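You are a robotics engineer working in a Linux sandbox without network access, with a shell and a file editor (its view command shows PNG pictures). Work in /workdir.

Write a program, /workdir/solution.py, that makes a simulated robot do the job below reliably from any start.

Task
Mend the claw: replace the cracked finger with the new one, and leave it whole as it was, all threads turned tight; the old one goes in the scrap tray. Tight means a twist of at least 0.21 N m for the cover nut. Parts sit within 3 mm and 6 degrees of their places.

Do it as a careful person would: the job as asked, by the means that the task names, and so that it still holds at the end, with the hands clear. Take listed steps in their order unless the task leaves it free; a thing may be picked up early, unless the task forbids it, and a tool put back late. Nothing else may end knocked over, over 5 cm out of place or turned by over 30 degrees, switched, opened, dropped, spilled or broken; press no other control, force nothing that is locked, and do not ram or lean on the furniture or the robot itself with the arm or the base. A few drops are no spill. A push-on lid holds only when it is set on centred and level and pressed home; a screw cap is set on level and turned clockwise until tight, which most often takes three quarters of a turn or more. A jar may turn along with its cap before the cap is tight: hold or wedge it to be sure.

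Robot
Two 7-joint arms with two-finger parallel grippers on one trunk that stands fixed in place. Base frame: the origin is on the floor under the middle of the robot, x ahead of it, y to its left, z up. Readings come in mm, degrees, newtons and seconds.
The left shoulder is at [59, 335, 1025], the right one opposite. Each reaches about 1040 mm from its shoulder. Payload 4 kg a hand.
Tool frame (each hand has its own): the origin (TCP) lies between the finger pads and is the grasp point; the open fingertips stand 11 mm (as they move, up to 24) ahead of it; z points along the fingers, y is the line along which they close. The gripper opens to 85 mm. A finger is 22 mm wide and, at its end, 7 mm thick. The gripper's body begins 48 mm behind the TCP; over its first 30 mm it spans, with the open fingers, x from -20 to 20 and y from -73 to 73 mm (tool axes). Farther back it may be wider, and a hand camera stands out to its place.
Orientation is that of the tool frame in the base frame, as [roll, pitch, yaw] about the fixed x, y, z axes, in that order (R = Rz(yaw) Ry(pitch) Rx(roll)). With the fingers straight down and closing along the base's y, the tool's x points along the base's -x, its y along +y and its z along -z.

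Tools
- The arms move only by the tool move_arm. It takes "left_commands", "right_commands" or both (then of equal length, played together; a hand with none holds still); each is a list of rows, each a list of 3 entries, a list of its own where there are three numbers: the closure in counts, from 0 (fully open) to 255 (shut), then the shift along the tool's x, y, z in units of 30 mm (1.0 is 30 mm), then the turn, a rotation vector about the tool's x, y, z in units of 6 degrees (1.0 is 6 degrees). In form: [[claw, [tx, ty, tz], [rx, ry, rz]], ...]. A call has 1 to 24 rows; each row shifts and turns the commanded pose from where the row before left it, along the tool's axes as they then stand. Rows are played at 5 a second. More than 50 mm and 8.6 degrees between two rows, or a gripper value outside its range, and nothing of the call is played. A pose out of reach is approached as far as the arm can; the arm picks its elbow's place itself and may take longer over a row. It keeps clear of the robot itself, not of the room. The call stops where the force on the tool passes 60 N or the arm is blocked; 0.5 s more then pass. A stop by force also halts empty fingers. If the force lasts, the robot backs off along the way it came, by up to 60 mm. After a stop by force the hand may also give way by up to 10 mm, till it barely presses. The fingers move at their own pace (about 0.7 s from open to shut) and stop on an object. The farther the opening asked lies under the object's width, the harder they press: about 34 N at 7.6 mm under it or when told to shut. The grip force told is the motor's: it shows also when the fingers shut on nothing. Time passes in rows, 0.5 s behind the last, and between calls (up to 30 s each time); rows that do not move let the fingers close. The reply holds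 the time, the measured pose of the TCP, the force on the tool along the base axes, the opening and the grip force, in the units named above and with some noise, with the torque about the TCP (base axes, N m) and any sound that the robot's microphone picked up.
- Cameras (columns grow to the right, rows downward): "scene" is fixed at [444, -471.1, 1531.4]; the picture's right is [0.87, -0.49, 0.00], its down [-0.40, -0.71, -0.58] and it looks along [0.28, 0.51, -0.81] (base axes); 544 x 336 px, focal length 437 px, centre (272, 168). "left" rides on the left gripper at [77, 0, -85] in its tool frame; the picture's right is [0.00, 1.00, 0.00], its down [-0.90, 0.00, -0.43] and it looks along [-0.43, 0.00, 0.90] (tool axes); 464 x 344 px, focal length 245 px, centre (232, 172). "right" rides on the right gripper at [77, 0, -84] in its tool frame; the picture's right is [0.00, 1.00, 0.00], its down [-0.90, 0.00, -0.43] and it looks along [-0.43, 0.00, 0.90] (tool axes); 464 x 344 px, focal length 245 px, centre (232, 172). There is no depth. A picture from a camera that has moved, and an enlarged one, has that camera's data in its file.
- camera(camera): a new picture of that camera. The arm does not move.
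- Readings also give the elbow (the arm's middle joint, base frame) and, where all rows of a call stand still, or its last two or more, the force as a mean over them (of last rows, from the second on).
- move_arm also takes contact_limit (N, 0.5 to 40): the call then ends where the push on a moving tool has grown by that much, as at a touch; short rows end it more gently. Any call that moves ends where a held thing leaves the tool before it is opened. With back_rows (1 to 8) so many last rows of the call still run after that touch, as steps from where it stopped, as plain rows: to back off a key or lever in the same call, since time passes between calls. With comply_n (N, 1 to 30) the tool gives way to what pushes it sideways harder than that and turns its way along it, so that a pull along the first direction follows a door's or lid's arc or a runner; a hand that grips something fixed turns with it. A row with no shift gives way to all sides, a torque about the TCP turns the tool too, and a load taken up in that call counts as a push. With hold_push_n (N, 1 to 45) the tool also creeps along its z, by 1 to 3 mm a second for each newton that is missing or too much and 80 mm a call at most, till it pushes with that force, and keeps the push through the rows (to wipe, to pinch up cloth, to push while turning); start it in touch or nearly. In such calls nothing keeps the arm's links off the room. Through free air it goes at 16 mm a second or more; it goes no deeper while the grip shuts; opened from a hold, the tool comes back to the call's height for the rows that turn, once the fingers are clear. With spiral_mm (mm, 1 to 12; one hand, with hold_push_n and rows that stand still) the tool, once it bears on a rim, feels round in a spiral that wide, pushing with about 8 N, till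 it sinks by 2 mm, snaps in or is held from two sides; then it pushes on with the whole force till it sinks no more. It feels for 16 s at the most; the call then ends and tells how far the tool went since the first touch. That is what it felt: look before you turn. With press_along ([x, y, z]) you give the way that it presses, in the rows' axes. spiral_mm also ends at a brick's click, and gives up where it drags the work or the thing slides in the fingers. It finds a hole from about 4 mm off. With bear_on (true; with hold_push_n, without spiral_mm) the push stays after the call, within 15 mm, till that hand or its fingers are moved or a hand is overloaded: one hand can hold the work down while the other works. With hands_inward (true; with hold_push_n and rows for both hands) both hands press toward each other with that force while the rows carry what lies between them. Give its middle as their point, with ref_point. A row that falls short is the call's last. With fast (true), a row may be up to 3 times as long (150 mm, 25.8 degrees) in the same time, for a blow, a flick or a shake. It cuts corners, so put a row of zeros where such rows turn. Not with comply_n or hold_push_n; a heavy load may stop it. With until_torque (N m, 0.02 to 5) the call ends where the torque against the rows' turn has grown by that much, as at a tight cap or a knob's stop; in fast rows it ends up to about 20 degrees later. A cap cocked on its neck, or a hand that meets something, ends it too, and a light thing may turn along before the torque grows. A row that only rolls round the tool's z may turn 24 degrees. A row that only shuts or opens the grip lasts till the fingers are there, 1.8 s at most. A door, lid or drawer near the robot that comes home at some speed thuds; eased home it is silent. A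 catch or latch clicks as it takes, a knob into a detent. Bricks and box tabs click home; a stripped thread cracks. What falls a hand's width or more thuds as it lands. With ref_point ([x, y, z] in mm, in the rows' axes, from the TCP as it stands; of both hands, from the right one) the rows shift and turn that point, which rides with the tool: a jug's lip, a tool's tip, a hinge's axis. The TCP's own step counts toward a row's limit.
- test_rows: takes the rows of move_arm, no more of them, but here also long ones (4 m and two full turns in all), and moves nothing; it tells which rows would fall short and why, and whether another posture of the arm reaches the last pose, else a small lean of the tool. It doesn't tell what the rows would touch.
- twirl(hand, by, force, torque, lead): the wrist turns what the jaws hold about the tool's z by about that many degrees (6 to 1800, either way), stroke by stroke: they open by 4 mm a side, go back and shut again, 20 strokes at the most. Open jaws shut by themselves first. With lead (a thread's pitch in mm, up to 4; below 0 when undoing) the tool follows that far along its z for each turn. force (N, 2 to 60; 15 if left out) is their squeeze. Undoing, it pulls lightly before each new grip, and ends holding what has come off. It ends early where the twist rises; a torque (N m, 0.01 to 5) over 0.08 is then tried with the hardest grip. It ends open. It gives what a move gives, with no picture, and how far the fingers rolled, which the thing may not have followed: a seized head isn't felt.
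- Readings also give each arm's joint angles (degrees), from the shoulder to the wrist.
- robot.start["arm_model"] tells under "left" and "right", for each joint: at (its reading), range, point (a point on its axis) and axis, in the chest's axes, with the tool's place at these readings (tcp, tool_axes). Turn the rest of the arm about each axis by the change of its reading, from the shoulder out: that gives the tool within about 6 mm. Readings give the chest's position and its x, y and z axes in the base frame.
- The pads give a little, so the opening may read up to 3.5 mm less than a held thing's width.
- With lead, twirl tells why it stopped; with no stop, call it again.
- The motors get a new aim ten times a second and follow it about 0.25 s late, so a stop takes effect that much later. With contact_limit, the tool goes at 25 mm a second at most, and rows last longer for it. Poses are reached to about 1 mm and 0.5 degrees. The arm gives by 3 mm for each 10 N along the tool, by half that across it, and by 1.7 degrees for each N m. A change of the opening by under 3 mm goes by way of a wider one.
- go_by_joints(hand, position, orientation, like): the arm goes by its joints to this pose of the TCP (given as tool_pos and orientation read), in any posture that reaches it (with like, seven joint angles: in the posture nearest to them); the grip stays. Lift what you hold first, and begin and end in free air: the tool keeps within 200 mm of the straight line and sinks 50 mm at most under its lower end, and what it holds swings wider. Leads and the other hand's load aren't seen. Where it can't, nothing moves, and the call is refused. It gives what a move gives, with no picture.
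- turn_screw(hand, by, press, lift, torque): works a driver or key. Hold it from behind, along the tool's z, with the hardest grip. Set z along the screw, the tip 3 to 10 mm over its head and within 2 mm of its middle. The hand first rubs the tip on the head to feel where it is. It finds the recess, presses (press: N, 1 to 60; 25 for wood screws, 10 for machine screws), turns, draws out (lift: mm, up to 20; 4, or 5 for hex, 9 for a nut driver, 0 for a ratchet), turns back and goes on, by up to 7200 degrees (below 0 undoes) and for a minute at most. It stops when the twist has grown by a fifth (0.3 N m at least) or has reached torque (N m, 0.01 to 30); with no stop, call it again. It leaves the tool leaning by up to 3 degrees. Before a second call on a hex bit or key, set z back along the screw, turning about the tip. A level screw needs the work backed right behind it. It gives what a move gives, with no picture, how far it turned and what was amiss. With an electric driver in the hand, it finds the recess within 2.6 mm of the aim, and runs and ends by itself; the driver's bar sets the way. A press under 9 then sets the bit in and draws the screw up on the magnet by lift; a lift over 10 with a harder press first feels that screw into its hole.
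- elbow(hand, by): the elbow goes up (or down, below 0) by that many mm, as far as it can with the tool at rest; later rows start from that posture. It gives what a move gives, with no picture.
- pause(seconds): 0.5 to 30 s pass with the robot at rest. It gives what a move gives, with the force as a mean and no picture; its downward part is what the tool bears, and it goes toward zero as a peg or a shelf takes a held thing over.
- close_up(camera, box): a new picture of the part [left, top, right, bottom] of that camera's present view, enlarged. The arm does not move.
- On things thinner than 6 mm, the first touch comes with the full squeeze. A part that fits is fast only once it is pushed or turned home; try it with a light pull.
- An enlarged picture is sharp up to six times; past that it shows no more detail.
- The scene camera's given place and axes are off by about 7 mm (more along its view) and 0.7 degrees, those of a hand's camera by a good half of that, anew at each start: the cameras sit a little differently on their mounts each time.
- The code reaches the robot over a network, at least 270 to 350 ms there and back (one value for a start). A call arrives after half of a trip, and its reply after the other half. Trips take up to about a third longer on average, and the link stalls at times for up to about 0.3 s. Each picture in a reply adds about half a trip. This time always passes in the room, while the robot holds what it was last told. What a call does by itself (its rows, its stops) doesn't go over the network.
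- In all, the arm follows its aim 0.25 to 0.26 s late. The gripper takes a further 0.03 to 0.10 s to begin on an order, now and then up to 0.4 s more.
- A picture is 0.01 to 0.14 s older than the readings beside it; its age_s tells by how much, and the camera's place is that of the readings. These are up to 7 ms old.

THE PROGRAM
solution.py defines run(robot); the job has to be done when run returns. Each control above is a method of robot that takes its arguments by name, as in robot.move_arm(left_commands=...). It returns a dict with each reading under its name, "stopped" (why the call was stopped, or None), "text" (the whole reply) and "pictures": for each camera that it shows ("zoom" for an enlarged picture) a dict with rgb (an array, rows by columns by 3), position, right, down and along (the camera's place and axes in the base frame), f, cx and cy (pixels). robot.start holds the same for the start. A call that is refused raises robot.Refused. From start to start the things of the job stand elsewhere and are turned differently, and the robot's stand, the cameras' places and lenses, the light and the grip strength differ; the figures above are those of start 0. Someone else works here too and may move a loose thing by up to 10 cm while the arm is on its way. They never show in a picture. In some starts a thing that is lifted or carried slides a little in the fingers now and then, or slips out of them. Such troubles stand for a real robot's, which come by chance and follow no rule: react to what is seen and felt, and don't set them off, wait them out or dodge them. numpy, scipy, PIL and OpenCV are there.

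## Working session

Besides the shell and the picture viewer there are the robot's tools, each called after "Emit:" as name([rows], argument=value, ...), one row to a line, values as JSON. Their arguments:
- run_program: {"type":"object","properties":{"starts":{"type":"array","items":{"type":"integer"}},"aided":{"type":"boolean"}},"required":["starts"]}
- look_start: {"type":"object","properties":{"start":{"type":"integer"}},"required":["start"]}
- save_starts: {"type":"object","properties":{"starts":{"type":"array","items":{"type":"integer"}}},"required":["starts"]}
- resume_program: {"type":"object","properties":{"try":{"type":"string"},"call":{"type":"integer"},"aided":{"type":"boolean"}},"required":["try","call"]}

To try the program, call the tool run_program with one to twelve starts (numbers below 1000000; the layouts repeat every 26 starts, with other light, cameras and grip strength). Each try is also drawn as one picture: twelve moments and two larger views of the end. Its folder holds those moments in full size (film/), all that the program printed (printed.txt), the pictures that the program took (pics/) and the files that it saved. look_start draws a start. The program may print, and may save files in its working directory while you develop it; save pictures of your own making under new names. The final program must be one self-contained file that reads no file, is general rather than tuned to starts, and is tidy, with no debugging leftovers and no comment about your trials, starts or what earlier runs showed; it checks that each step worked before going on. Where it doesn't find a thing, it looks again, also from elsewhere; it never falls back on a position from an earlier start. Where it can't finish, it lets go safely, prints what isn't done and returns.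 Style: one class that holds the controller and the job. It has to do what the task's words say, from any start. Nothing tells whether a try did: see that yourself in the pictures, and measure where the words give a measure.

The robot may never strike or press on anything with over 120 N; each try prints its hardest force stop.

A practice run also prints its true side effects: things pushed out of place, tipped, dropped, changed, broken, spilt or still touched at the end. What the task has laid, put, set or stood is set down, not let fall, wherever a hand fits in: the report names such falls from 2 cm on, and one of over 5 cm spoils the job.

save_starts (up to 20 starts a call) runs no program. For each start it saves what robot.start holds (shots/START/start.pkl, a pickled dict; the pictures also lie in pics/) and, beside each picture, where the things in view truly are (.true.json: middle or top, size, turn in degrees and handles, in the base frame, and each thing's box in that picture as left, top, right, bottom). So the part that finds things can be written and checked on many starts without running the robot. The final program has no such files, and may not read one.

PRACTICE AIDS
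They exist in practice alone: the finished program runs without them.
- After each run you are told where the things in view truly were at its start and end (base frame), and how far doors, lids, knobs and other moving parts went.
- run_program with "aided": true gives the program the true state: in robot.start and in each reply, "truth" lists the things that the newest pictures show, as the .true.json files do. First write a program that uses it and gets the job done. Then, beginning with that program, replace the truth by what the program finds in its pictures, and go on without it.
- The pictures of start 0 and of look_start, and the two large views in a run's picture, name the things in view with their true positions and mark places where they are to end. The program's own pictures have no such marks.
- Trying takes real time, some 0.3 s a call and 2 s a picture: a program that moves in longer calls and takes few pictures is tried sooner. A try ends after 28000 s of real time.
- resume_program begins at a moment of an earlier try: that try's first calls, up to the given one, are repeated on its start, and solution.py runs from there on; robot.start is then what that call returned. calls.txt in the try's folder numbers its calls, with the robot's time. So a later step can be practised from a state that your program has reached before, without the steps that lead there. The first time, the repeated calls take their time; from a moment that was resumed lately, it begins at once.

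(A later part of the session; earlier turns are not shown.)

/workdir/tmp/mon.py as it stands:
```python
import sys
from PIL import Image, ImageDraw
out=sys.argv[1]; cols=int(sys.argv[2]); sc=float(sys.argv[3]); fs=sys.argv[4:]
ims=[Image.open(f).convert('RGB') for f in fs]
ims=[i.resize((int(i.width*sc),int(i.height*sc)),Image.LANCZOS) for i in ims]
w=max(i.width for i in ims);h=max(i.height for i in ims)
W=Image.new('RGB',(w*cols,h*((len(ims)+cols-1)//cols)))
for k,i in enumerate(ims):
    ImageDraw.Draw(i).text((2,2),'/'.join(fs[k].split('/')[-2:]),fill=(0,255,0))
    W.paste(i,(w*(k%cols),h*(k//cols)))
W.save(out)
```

Emit:
run_program(starts=[142,164,132,136,129,141,139,127,125,154,152,146], aided=false)

```text
start 142: the program ran to its end; ended at 899 s after 391 calls; force stops 0; side effects: none; picture: runs/047_start142/film.png
truly, at the start (base frame, mm): blue finger middle [622.0, 42.0, 772.0], turned -90.0 degrees; new finger middle [721.0, 206.0, 748.0], turned 58.0 degrees; brass collar middle [666.0, 80.0, 788.0], turned -90.0 degrees; brass collar middle [666.0, 40.0, 788.0], turned -90.0 degrees; claw cover middle [679.0, 60.0, 807.0], turned -90.0 degrees; cover nut middle [692.0, 116.0, 809.0], turned -90.0 degrees; cover nut middle [692.0, 4.0, 809.0], turned -90.0 degrees; cracked finger middle [624.0, 77.0, 772.0], turned -90.0 degrees; scrap top [698.0, -160.0, 744.0], turned -90.0 degrees; scrap tray middle [698.0, -160.0, 752.0], turned -90.0 degrees; door lever middle [389.0, 622.0, 1021.0], turned to -0.0 degrees (shut 0.0, open 40.0)
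truly, at the end (base frame, mm): pinion middle [701.0, 80.0, 772.0], turned -75.0 degrees; blue finger middle [622.0, 42.0, 772.0], turned -90.0 degrees; new finger middle [624.0, 77.0, 772.0], turned -90.0 degrees; claw cover middle [679.0, 60.0, 807.0], turned -90.0 degrees; cover nut middle [692.0, 116.0, 809.0], turned -100.0 degrees; cover nut middle [692.0, 4.0, 809.0], turned -133.0 degrees; cracked finger middle [698.0, -160.0, 752.0], turned -93.0 degrees; scrap top [698.0, -160.0, 744.0], turned -90.0 degrees; door lever middle [389.0, 622.0, 1021.0], turned to -0.0 degrees (shut 0.0, open 40.0); purple t-shirt middle [662.0, -404.0, 764.0], its own corners (two of the hem, then the upper outer ends) [[594.0, -415.0, 741.0], [619.0, -412.0, 742.0], [695.0, -449.0, 741.0], [587.0, -295.0, 741.0]], the middle of its top edge [708.0, -354.0, 742.0], 20% lying open; door middle [100.0, 622.0, 999.0], turned to 0.0 degrees (shut 0.0, open 100.0); scrap tray middle [698.0, -160.0, 752.0], turned -90.0 degrees
truly, parts that move: door lever turns from 0 (shut) to 40 (open) degrees: -0 at the start, -0 to -0 on the way, -0 at the end; door turns from 0 (shut) to 100 (open) degrees: 0 at the start, 0 to 0 on the way, 0 at the end
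The claw is mended.

start 164: the program ran to its end; ended at 1012 s after 431 calls; force stops 0; side effects: none; picture: runs/047_start164/film.png
truly, at the start (base frame, mm): blue finger middle [622.0, -8.0, 772.0], turned -90.0 degrees; new finger middle [821.0, -21.0, 748.0], turned 37.0 degrees; brass collar middle [666.0, 30.0, 788.0], turned -90.0 degrees; claw cover middle [679.0, 10.0, 807.0], turned -90.0 degrees; cover nut middle [692.0, 66.0, 809.0], turned -90.0 degrees; cover nut middle [692.0, -46.0, 809.0], turned -90.0 degrees; cracked finger middle [624.0, 27.0, 772.0], turned -90.0 degrees; scrap top [698.0, -210.0, 744.0], turned -90.0 degrees; scrap tray middle [698.0, -210.0, 752.0], turned -90.0 degrees; purple t-shirt middle [662.0, -453.0, 764.0], its own corners (two of the hem, then the upper outer ends) [[594.0, -464.0, 741.0], [619.0, -462.0, 742.0], [695.0, -499.0, 741.0], [587.0, -344.0, 741.0]], the middle of its top edge [708.0, -404.0, 742.0], 20% lying open
truly, at the end (base frame, mm): pinion middle [701.0, 30.0, 772.0], turned -77.0 degrees; blue finger middle [623.0, -7.0, 772.0], turned -91.0 degrees; new finger middle [624.0, 26.0, 772.0], turned -88.0 degrees; claw cover middle [679.0, 10.0, 807.0], turned -90.0 degrees; cover nut middle [692.0, 66.0, 809.0], turned -89.0 degrees; cover nut middle [692.0, -46.0, 809.0], turned 166.0 degrees; cracked finger middle [698.0, -210.0, 752.0], turned -95.0 degrees; scrap top [698.0, -210.0, 744.0], turned -90.0 degrees; purple t-shirt middle [662.0, -453.0, 764.0], its own corners (two of the hem, then the upper outer ends) [[594.0, -464.0, 741.0], [619.0, -462.0, 742.0], [695.0, -499.0, 741.0], [587.0, -344.0, 741.0]], the middle of its top edge [708.0, -404.0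, 742.0], 20% lying open; door middle [100.0, 572.0, 999.0], turned to 0.0 degrees (shut 0.0, open 100.0); scrap tray middle [698.0, -210.0, 752.0], turned -90.0 degrees
truly, parts that move: door turns from 0 (shut) to 100 (open) degrees: 0 at the start, 0 to 0 on the way, 0 at the end
The claw is mended.

start 132: the program ran to its end; ended at 920 s after 392 calls; force stops 0; side effects: none; picture: runs/047_start132/film.png
truly, at the start (base frame, mm): blue finger middle [622.0, 42.0, 772.0], turned -90.0 degrees; new finger middle [577.0, -19.0, 748.0], turned 20.0 degrees; brass collar middle [666.0, 40.0, 788.0], turned -90.0 degrees; claw cover middle [679.0, 60.0, 807.0], turned -90.0 degrees; cover nut middle [692.0, 116.0, 809.0], turned -90.0 degrees; cover nut middle [692.0, 4.0, 809.0], turned -90.0 degrees; cracked finger middle [624.0, 77.0, 772.0], turned -90.0 degrees; scrap top [698.0, -160.0, 744.0], turned -90.0 degrees; door lever middle [389.0, 622.0, 1021.0], turned to -0.0 degrees (shut 0.0, open 40.0); scrap tray middle [698.0, -160.0, 752.0], turned -90.0 degrees
truly, at the end (base frame, mm): pinion middle [701.0, 80.0, 772.0], turned -75.0 degrees; blue finger middle [622.0, 44.0, 772.0], turned -91.0 degrees; new finger middle [624.0, 78.0, 772.0], turned -90.0 degrees; brass collar middle [666.0, 40.0, 788.0], turned -91.0 degrees; claw cover middle [679.0, 60.0, 807.0], turned -90.0 degrees; cover nut middle [692.0, 116.0, 809.0], turned -79.0 degrees; cover nut middle [692.0, 4.0, 809.0], turned -83.0 degrees; cracked finger middle [699.0, -158.0, 752.0], turned -92.0 degrees; scrap top [698.0, -160.0, 744.0], turned -90.0 degrees; door lever middle [389.0, 622.0, 1021.0], turned to -0.0 degrees (shut 0.0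, open 40.0); purple t-shirt middle [662.0, -403.0, 764.0], its own corners (two of the hem, then the upper outer ends) [[594.0, -414.0, 741.0], [619.0, -412.0, 742.0], [695.0, -449.0, 741.0], [587.0, -294.0, 741.0]], the middle of its top edge [708.0, -354.0, 742.0], 20% lying open; door middle [100.0, 622.0, 999.0], turned to 0.0 degrees (shut 0.0, open 100.0); scrap tray middle [698.0, -160.0, 752.0], turned -90.0 degrees
truly, parts that move: door lever turns from 0 (shut) to 40 (open) degrees: -0 at the start, -0 to -0 on the way, -0 at the end; door turns from 0 (shut) to 100 (open) degrees: 0 at the start, 0 to 0 on the way, 0 at the end
The claw is mended.

start 136: the program ran to its end; ended at 1037 s after 444 calls; force stops 0; side effects: none; picture: runs/047_start136/film.png
truly, at the start (base frame, mm): blue finger middle [622.0, -58.0, 772.0], turned -90.0 degrees; new finger middle [734.0, 123.0, 748.0], turned -154.0 degrees; brass collar middle [666.0, -60.0, 788.0], turned -90.0 degrees; claw cover middle [679.0, -40.0, 807.0], turned -90.0 degrees; cover nut middle [692.0, 16.0, 809.0], turned -90.0 degrees; cover nut middle [692.0, -96.0, 809.0], turned -90.0 degrees; cracked finger middle [624.0, -23.0, 772.0], turned -90.0 degrees; scrap top [698.0, -260.0, 744.0], turned -90.0 degrees; scrap tray middle [698.0, -260.0, 752.0], turned -90.0 degrees; door lever middle [389.0, 522.0, 1021.0], turned to -0.0 degrees (shut 0.0, open 40.0); purple t-shirt middle [662.0, -503.0, 764.0], its own corners (two of the hem, then the upper outer ends) [[594.0, -514.0, 741.0], [619.0, -512.0, 742.0], [695.0, -549.0, 741.0], [587.0, -394.0, 741.0]], the middle of its top edge [708.0, -454.0, 742.0], 20% lying open
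truly, at the end (base frame, mm): pinion middle [701.0, -20.0, 772.0], turned -75.0 degrees; blue finger middle [622.0, -58.0, 772.0], turned -90.0 degrees; new finger middle [624.0, -23.0, 772.0], turned -90.0 degrees; brass collar middle [666.0, -20.0, 788.0], turned 118.0 degrees; brass collar middle [666.0, -60.0, 788.0], turned -90.0 degrees; claw cover middle [679.0, -40.0, 807.0], turned -90.0 degrees; cover nut middle [692.0, 16.0, 809.0], turned -74.0 degrees; cover nut middle [692.0, -96.0, 809.0], turned 124.0 degrees; cracked finger middle [699.0, -259.0, 752.0], turned -94.0 degrees; scrap top [698.0, -260.0, 744.0], turned -90.0 degrees; door lever middle [389.0, 522.0, 1021.0], turned to -0.0 degrees (shut 0.0, open 40.0); door middle [100.0, 522.0, 999.0], turned to 0.0 degrees (shut 0.0, open 100.0); purple t-shirt middle [662.0, -503.0, 764.0], its own corners (two of the hem, then the upper outer ends) [[594.0, -514.0, 741.0], [619.0, -512.0, 742.0], [695.0, -549.0, 741.0], [587.0, -394.0, 741.0]], the middle of its top edge [708.0, -454.0, 742.0], 20% lying open; scrap tray middle [698.0, -260.0, 752.0], turned -90.0 degrees
truly, parts that move: door lever turns from 0 (shut) to 40 (open) degrees: -0 at the start, -0 to -0 on the way, -0 at the end; door turns from 0 (shut) to 100 (open) degrees: 0 at the start, 0 to 0 on the way, 0 at the end
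Setback: the fingers missed the new finger.
The claw is mended.

start 129: the program ran to its end; ended at 1010 s after 436 calls; force stops 0; side effects: none; picture: runs/047_start129/film.png
truly, at the start (base frame, mm): blue finger middle [622.0, 42.0, 772.0], turned -90.0 degrees; new finger middle [625.0, 356.0, 748.0], turned -15.0 degrees; brass collar middle [666.0, 80.0, 788.0], turned -90.0 degrees; brass collar middle [666.0, 40.0, 788.0], turned -90.0 degrees; claw cover middle [679.0, 60.0, 807.0], turned -90.0 degrees; cover nut middle [692.0, 116.0, 809.0], turned -90.0 degrees; cover nut middle [692.0, 4.0, 809.0], turned -90.0 degrees; cracked finger middle [624.0, 77.0, 772.0], turned -90.0 degrees; scrap top [698.0, -160.0, 744.0], turned -90.0 degrees; door lever middle [389.0, 622.0, 1021.0], turned to -0.0 degrees (shut 0.0, open 40.0); scrap tray middle [698.0, -160.0, 752.0], turned -90.0 degrees
truly, at the end (base frame, mm): pinion middle [701.0, 80.0, 772.0], turned -75.0 degrees; blue finger middle [622.0, 42.0, 772.0], turned -90.0 degrees; new finger middle [624.0, 77.0, 772.0], turned -90.0 degrees; brass collar middle [666.0, 80.0, 788.0], turned -174.0 degrees; brass collar middle [666.0, 40.0, 788.0], turned -90.0 degrees; claw cover middle [680.0, 60.0, 807.0], turned -90.0 degrees; cover nut middle [692.0, 116.0, 809.0], turned -97.0 degrees; cover nut middle [692.0, 4.0, 809.0], turned -127.0 degrees; cracked finger middle [699.0, -160.0, 752.0], turned -94.0 degrees; scrap top [698.0, -160.0, 744.0], turned -90.0 degrees; door lever middle [389.0, 622.0, 1021.0], turned to -0.0 degrees (shut 0.0, open 40.0); door middle [100.0, 622.0, 999.0], turned to 0.0 degrees (shut 0.0, open 100.0); scrap tray middle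 [698.0, -160.0, 752.0], turned -90.0 degrees
truly, parts that move: door lever turns from 0 (shut) to 40 (open) degrees: -0 at the start, -0 to -0 on the way, -0 at the end; door turns from 0 (shut) to 100 (open) degrees: 0 at the start, 0 to 0 on the way, 0 at the end
Setback: the new finger slipped out of the fingers.
The claw is mended.

start 141: the program ran to its end; ended at 853 s after 372 calls; force stops 0; side effects: none; picture: runs/047_start141/film.png
truly, at the start (base frame, mm): pinion middle [446.0, -545.0, 772.0], turned -120.0 degrees; blue finger middle [364.0, -516.0, 772.0], turned -135.0 degrees; new finger middle [681.0, -358.0, 748.0], turned 145.0 degrees; brass collar middle [393.0, -549.0, 788.0], turned -135.0 degrees; claw cover middle [416.0, -544.0, 807.0], turned -135.0 degrees; cover nut middle [465.0, -513.0, 809.0], turned -135.0 degrees; cover nut middle [386.0, -593.0, 809.0], turned -135.0 degrees; cracked finger middle [390.0, -493.0, 772.0], turned -135.0 degrees; scrap top [274.0, -713.0, 744.0], turned -135.0 degrees; door lever middle [609.0, 59.0, 1021.0], turned to -0.0 degrees (shut 0.0, open 40.0); door middle [404.0, 263.0, 999.0], turned to 0.0 degrees (shut 0.0, open 100.0); leaflet middle [571.0, -801.0, 873.0], turned -141.0 degrees; scrap tray middle [274.0, -713.0, 752.0], turned -135.0 degrees
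truly, at the end (base frame, mm): pinion middle [446.0, -545.0, 772.0], turned -120.0 degrees; blue finger middle [364.0, -516.0, 772.0], turned -135.0 degrees; new finger middle [390.0, -493.0, 772.0], turned -135.0 degrees; brass collar middle [393.0, -549.0, 788.0], turned -135.0 degrees; claw cover middle [417.0, -543.0, 807.0], turned -135.0 degrees; cover nut middle [465.0, -513.0, 809.0], turned 168.0 degrees; cover nut middle [386.0, -593.0, 809.0], turned 177.0 degrees; cracked finger middle [275.0, -713.0, 752.0], turned -139.0 degrees; scrap top [274.0, -713.0, 744.0], turned -135.0 degrees; door middle [404.0, 263.0, 999.0], turned to 0.0 degrees (shut 0.0, open 100.0); door lever middle [609.0, 59.0, 1021.0], turned to -0.0 degrees (shut 0.0, open 40.0); scrap tray middle [274.0, -713.0, 752.0], turned -135.0 degrees; purple t-shirt middle [77.0, -859.0, 764.0], its own corners (two of the hem, then the upper outer ends) [[21.0, -819.0, 741.0], [41.0, -835.0, 742.0], [68.0, -915.0, 741.0], [101.0, -729.0, 741.0]], the middle of its top edge [144.0, -857.0, 742.0], 20% lying open
truly, parts that move: door lever turns from 0 (shut) to 40 (open) degrees: -0 at the start, -0 to -0 on the way, -0 at the end; door turns from 0 (shut) to 100 (open) degrees: 0 at the start, 0 to 0 on the way, 0 at the end
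The claw is mended.

start 139: the program ran to its end; ended at 963 s after 416 calls; force stops 0; side effects: none; picture: runs/047_start139/film.png
truly, at the start (base frame, mm): blue finger middle [622.0, -8.0, 772.0], turned -90.0 degrees; new finger middle [634.0, 336.0, 748.0], turned 1.0 degrees; brass collar middle [666.0, 30.0, 788.0], turned -90.0 degrees; brass collar middle [666.0, -10.0, 788.0], turned -90.0 degrees; claw cover middle [679.0, 10.0, 807.0], turned -90.0 degrees; cover nut middle [692.0, 66.0, 809.0], turned -90.0 degrees; cover nut middle [692.0, -46.0, 809.0], turned -90.0 degrees; cracked finger middle [624.0, 27.0, 772.0], turned -90.0 degrees; scrap top [698.0, -210.0, 744.0], turned -90.0 degrees; scrap tray middle [698.0, -210.0, 752.0], turned -90.0 degrees; purple t-shirt middle [662.0, -454.0, 764.0], its own corners (two of the hem, then the upper outer ends) [[594.0, -465.0, 741.0], [619.0, -462.0, 742.0], [695.0, -499.0, 741.0], [587.0, -345.0, 741.0]], the middle of its top edge [708.0, -404.0, 742.0], 20% lying open
truly, at the end (base frame, mm): pinion middle [701.0, 30.0, 772.0], turned -74.0 degrees; blue finger middle [622.0, -8.0, 772.0], turned -90.0 degrees; new finger middle [624.0, 26.0, 772.0], turned -89.0 degrees; claw cover middle [679.0, 9.0, 807.0], turned -90.0 degrees; cover nut middle [692.0, 66.0, 809.0], turned -76.0 degrees; cover nut middle [692.0, -46.0, 809.0], turned 168.0 degrees; cracked finger middle [700.0, -211.0, 752.0], turned -95.0 degrees; scrap top [698.0, -210.0, 744.0], turned -90.0 degrees; purple t-shirt middle [662.0, -454.0, 764.0], its own corners (two of the hem, then the upper outer ends) [[594.0, -465.0, 741.0], [619.0, -462.0, 742.0], [695.0, -499.0, 741.0],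 [587.0, -345.0, 741.0]], the middle of its top edge [708.0, -404.0, 742.0], 20% lying open; door middle [100.0, 572.0, 999.0], turned to 0.0 degrees (shut 0.0, open 100.0); scrap tray middle [698.0, -210.0, 752.0], turned -90.0 degrees
truly, parts that move: door turns from 0 (shut) to 100 (open) degrees: 0 at the start, 0 to 0 on the way, 0 at the end
The claw is mended.

start 127: the program ran to its end; ended at 790 s after 362 calls; force stops 0; side effects: none; picture: runs/047_start127/film.png
truly, at the start (base frame, mm): blue finger middle [587.0, 364.0, 772.0], turned -45.0 degrees; new finger middle [567.0, 589.0, 748.0], turned 19.0 degrees; brass collar middle [591.0, 421.0, 788.0], turned -45.0 degrees; claw cover middle [614.0, 416.0, 807.0], turned -45.0 degrees; cover nut middle [584.0, 465.0, 809.0], turned -45.0 degrees; cover nut middle [663.0, 386.0, 809.0], turned -45.0 degrees; cracked finger middle [563.0, 390.0, 772.0], turned -45.0 degrees; scrap top [783.0, 274.0, 744.0], turned -45.0 degrees; door lever middle [12.0, 609.0, 1021.0], turned to -0.0 degrees (shut 0.0, open 40.0)
truly, at the end (base frame, mm): pinion middle [616.0, 447.0, 772.0], turned -29.0 degrees; blue finger middle [587.0, 364.0, 772.0], turned -45.0 degrees; new finger middle [563.0, 390.0, 772.0], turned -45.0 degrees; claw cover middle [615.0, 416.0, 807.0], turned -45.0 degrees; cover nut middle [584.0, 465.0, 809.0], turned -23.0 degrees; cover nut middle [663.0, 386.0, 809.0], turned -67.0 degrees; cracked finger middle [762.0, 273.0, 752.0], turned -49.0 degrees; scrap top [783.0, 274.0, 744.0], turned -45.0 degrees; door lever middle [12.0, 609.0, 1021.0], turned to -0.0 degrees (shut 0.0, open 40.0)
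truly, parts that move: door lever turns from 0 (shut) to 40 (open) degrees: -0 at the start, -0 to -0 on the way, -0 at the end
The claw is mended.

start 125: the program ran to its end; ended at 907 s after 397 calls; force stops 0; side effects: none; picture: runs/047_start125/film.png
truly, at the start (base frame, mm): pinion middle [701.0, -20.0, 772.0], turned -75.0 degrees; blue finger middle [622.0, -58.0, 772.0], turned -90.0 degrees; new finger middle [714.0, 173.0, 748.0], turned 12.0 degrees; brass collar middle [666.0, -20.0, 788.0], turned -90.0 degrees; brass collar middle [666.0, -60.0, 788.0], turned -90.0 degrees; claw cover middle [679.0, -40.0, 807.0], turned -90.0 degrees; cover nut middle [692.0, 16.0, 809.0], turned -90.0 degrees; cover nut middle [692.0, -96.0, 809.0], turned -90.0 degrees; cracked finger middle [624.0, -23.0, 772.0], turned -90.0 degrees; scrap top [672.0, -174.0, 744.0], turned -101.0 degrees; door lever middle [389.0, 522.0, 1021.0], turned to -0.0 degrees (shut 0.0, open 40.0); scrap tray middle [672.0, -174.0, 752.0], turned -101.0 degrees
truly, at the end (base frame, mm): pinion middle [701.0, -20.0, 772.0], turned -75.0 degrees; blue finger middle [622.0, -58.0, 772.0], turned -90.0 degrees; new finger middle [624.0, -22.0, 772.0], turned -90.0 degrees; claw cover middle [679.0, -40.0, 807.0], turned -90.0 degrees; cover nut middle [692.0, 16.0, 809.0], turned -78.0 degrees; cover nut middle [692.0, -96.0, 809.0], turned -138.0 degrees; cracked finger middle [674.0, -174.0, 752.0], turned -103.0 degrees; scrap top [672.0, -174.0, 744.0], turned -101.0 degrees; door lever middle [389.0, 522.0, 1021.0], turned to -0.0 degrees (shut 0.0, open 40.0); door middle [100.0, 522.0, 999.0], turned to 0.0 degrees (shut 0.0, open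 100.0); purple t-shirt middle [662.0, -503.0, 764.0], its own corners (two of the hem, then the upper outer ends) [[594.0, -514.0, 741.0], [619.0, -512.0, 742.0], [695.0, -549.0, 741.0], [587.0, -394.0, 741.0]], the middle of its top edge [708.0, -454.0, 742.0], 20% lying open; scrap tray middle [672.0, -174.0, 752.0], turned -101.0 degrees
truly, parts that move: door lever turns from 0 (shut) to 40 (open) degrees: -0 at the start, -0 to -0 on the way, -0 at the end; door turns from 0 (shut) to 100 (open) degrees: 0 at the start, 0 to 0 on the way, 0 at the end
The claw is mended.

start 154: the program ran to its end; ended at 1034 s after 443 calls; force stops 0; side effects: none; picture: runs/047_start154/film.png
truly, at the start (base frame, mm): blue finger middle [622.0, -58.0, 772.0], turned -90.0 degrees; new finger middle [827.0, 242.0, 748.0], turned -133.0 degrees; brass collar middle [666.0, -20.0, 788.0], turned -90.0 degrees; brass collar middle [666.0, -60.0, 788.0], turned -90.0 degrees; claw cover middle [679.0, -40.0, 807.0], turned -90.0 degrees; cover nut middle [692.0, 16.0, 809.0], turned -90.0 degrees; cover nut middle [692.0, -96.0, 809.0], turned -90.0 degrees; cracked finger middle [624.0, -23.0, 772.0], turned -90.0 degrees; scrap top [698.0, -260.0, 744.0], turned -90.0 degrees; door lever middle [389.0, 522.0, 1021.0], turned to -0.0 degrees (shut 0.0, open 40.0); scrap tray middle [698.0, -260.0, 752.0], turned -90.0 degrees
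truly, at the end (base frame, mm): blue finger middle [622.0, -58.0, 772.0], turned -90.0 degrees; new finger middle [624.0, -23.0, 772.0], turned -90.0 degrees; brass collar middle [666.0, -21.0, 788.0], turned -123.0 degrees; claw cover middle [679.0, -40.0, 807.0], turned -90.0 degrees; cover nut middle [692.0, -96.0, 809.0], turned -108.0 degrees; cracked finger middle [699.0, -259.0, 752.0], turned -90.0 degrees; scrap top [698.0, -260.0, 744.0], turned -90.0 degrees; door lever middle [389.0, 522.0, 1021.0], turned to -0.0 degrees (shut 0.0, open 40.0); door middle [100.0, 522.0, 999.0], turned to 0.0 degrees (shut 0.0, open 100.0); purple t-shirt middle [662.0, -504.0, 764.0], its own corners (two of the hem, then the upper outer ends) [[594.0, -515.0, 741.0], [619.0, -512.0, 742.0], [695.0, -549.0, 741.0], [587.0, -395.0, 741.0]], the middle of its top edge [708.0, -454.0, 742.0], 20% lying open; scrap tray middle [698.0, -260.0, 752.0], turned -90.0 degrees
truly, parts that move: door lever turns from 0 (shut) to 40 (open) degrees: -0 at the start, -0 to -0 on the way, -0 at the end; door turns from 0 (shut) to 100 (open) degrees: 0 at the start, 0 to 0 on the way, 0 at the end
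Setback: the nut slipped out of the fingers.
The claw is mended.

start 152: the program ran to its end; ended at 792 s after 362 calls; force stops 0; side effects: none; picture: runs/047_start152/film.png
truly, at the start (base frame, mm): pinion middle [482.0, -581.0, 772.0], turned -120.0 degrees; blue finger middle [399.0, -551.0, 772.0], turned -135.0 degrees; new finger middle [614.0, -467.0, 748.0], turned -20.0 degrees; claw cover middle [452.0, -579.0, 807.0], turned -135.0 degrees; cover nut middle [501.0, -549.0, 809.0], turned -135.0 degrees; cover nut middle [421.0, -628.0, 809.0], turned -135.0 degrees; cracked finger middle [425.0, -528.0, 772.0], turned -135.0 degrees; scrap top [386.0, -692.0, 744.0], turned 44.0 degrees; door middle [440.0, 228.0, 999.0], turned to 0.0 degrees (shut 0.0, open 100.0); door lever middle [644.0, 24.0, 1021.0], turned to -0.0 degrees (shut 0.0, open 40.0); scrap tray middle [386.0, -692.0, 752.0], turned 44.0 degrees; leaflet middle [683.0, -794.0, 873.0], turned -125.0 degrees
truly, at the end (base frame, mm): pinion middle [482.0, -581.0, 772.0], turned -119.0 degrees; blue finger middle [399.0, -552.0, 772.0], turned -134.0 degrees; new finger middle [425.0, -528.0, 772.0], turned -135.0 degrees; brass collar middle [428.0, -584.0, 788.0], turned -134.0 degrees; claw cover middle [452.0, -579.0, 807.0], turned -135.0 degrees; cover nut middle [421.0, -628.0, 809.0], turned -135.0 degrees; cracked finger middle [393.0, -697.0, 752.0], turned -142.0 degrees; scrap top [386.0, -692.0, 744.0], turned 44.0 degrees; door middle [440.0, 228.0, 999.0], turned to 0.0 degrees (shut 0.0, open 100.0); scrap tray middle [386.0, -692.0, 752.0], turned 44.0 degrees; purple t-shirt middle [112.0, -895.0, 764.0], its own corners (two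 of the hem, then the upper outer ends) [[56.0, -854.0, 741.0], [76.0, -870.0, 742.0], [103.0, -950.0, 741.0], [136.0, -765.0, 741.0]], the middle of its top edge [180.0, -892.0, 742.0], 20% lying open
truly, parts that move: door turns from 0 (shut) to 100 (open) degrees: 0 at the start, 0 to 0 on the way, 0 at the end; door lever turns from 0 (shut) to 40 (open) degrees: -0 at the start, -0 to -0 on the way, -0 at the end
The claw is mended.

start 146: the program ran to its end; ended at 844 s after 373 calls; force stops 0; side effects: none; picture: runs/047_start146/film.png
truly, at the start (base frame, mm): blue finger middle [622.0, 399.0, 772.0], turned -45.0 degrees; new finger middle [465.0, 505.0, 748.0], turned -91.0 degrees; claw cover middle [650.0, 452.0, 807.0], turned -45.0 degrees; cover nut middle [619.0, 501.0, 809.0], turned -45.0 degrees; cover nut middle [699.0, 421.0, 809.0], turned -45.0 degrees; cracked finger middle [599.0, 425.0, 772.0], turned -45.0 degrees; scrap top [819.0, 310.0, 744.0], turned -45.0 degrees; leaflet middle [753.0, 738.0, 873.0], turned -48.0 degrees
truly, at the end (base frame, mm): pinion middle [651.0, 482.0, 772.0], turned -29.0 degrees; blue finger middle [622.0, 399.0, 772.0], turned -45.0 degrees; new finger middle [598.0, 425.0, 772.0], turned -45.0 degrees; claw cover middle [650.0, 452.0, 807.0], turned -45.0 degrees; cover nut middle [619.0, 501.0, 809.0], turned -21.0 degrees; cover nut middle [699.0, 421.0, 809.0], turned -53.0 degrees; cracked finger middle [777.0, 289.0, 752.0], turned -49.0 degrees; scrap top [819.0, 310.0, 744.0], turned -45.0 degrees; door lever middle [47.0, 644.0, 1021.0], turned to -0.0 degrees (shut 0.0, open 40.0)
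truly, parts that move: door lever turns from 0 (shut) to 40 (open) degrees: -0 at the start, -0 to -0 on the way, -0 at the end
The claw is mended.
```

```bash
cd /workdir; grep -c elbow runs/047_*/calls.txt | sed 's/runs.//; s/.calls.txt//' | tr '\n' ' '; grep -c go_by runs/047_*/calls.txt | sed 's/.*://' | tr '\n' ' '; F=""; for d in runs/047_*; do L=($(ls $d/pics/*.png)); F="$F ${L[-2]}"; done; python tmp/mon.py tmp/m.png 4 0.7 $F; python tmp/mon.py tmp/m1.png 2 1 runs/047_start15[24]/film/11_*
```

```text
047_start125:0 047_start127:1 047_start129:0 047_start132:1 047_start136:0 047_start139:1 047_start141:1 047_start142:1 047_start146:0 047_start152:2 047_start154:0 047_start164:2 0 0 0 0 0 0 0 0 0 0 0 0 
```

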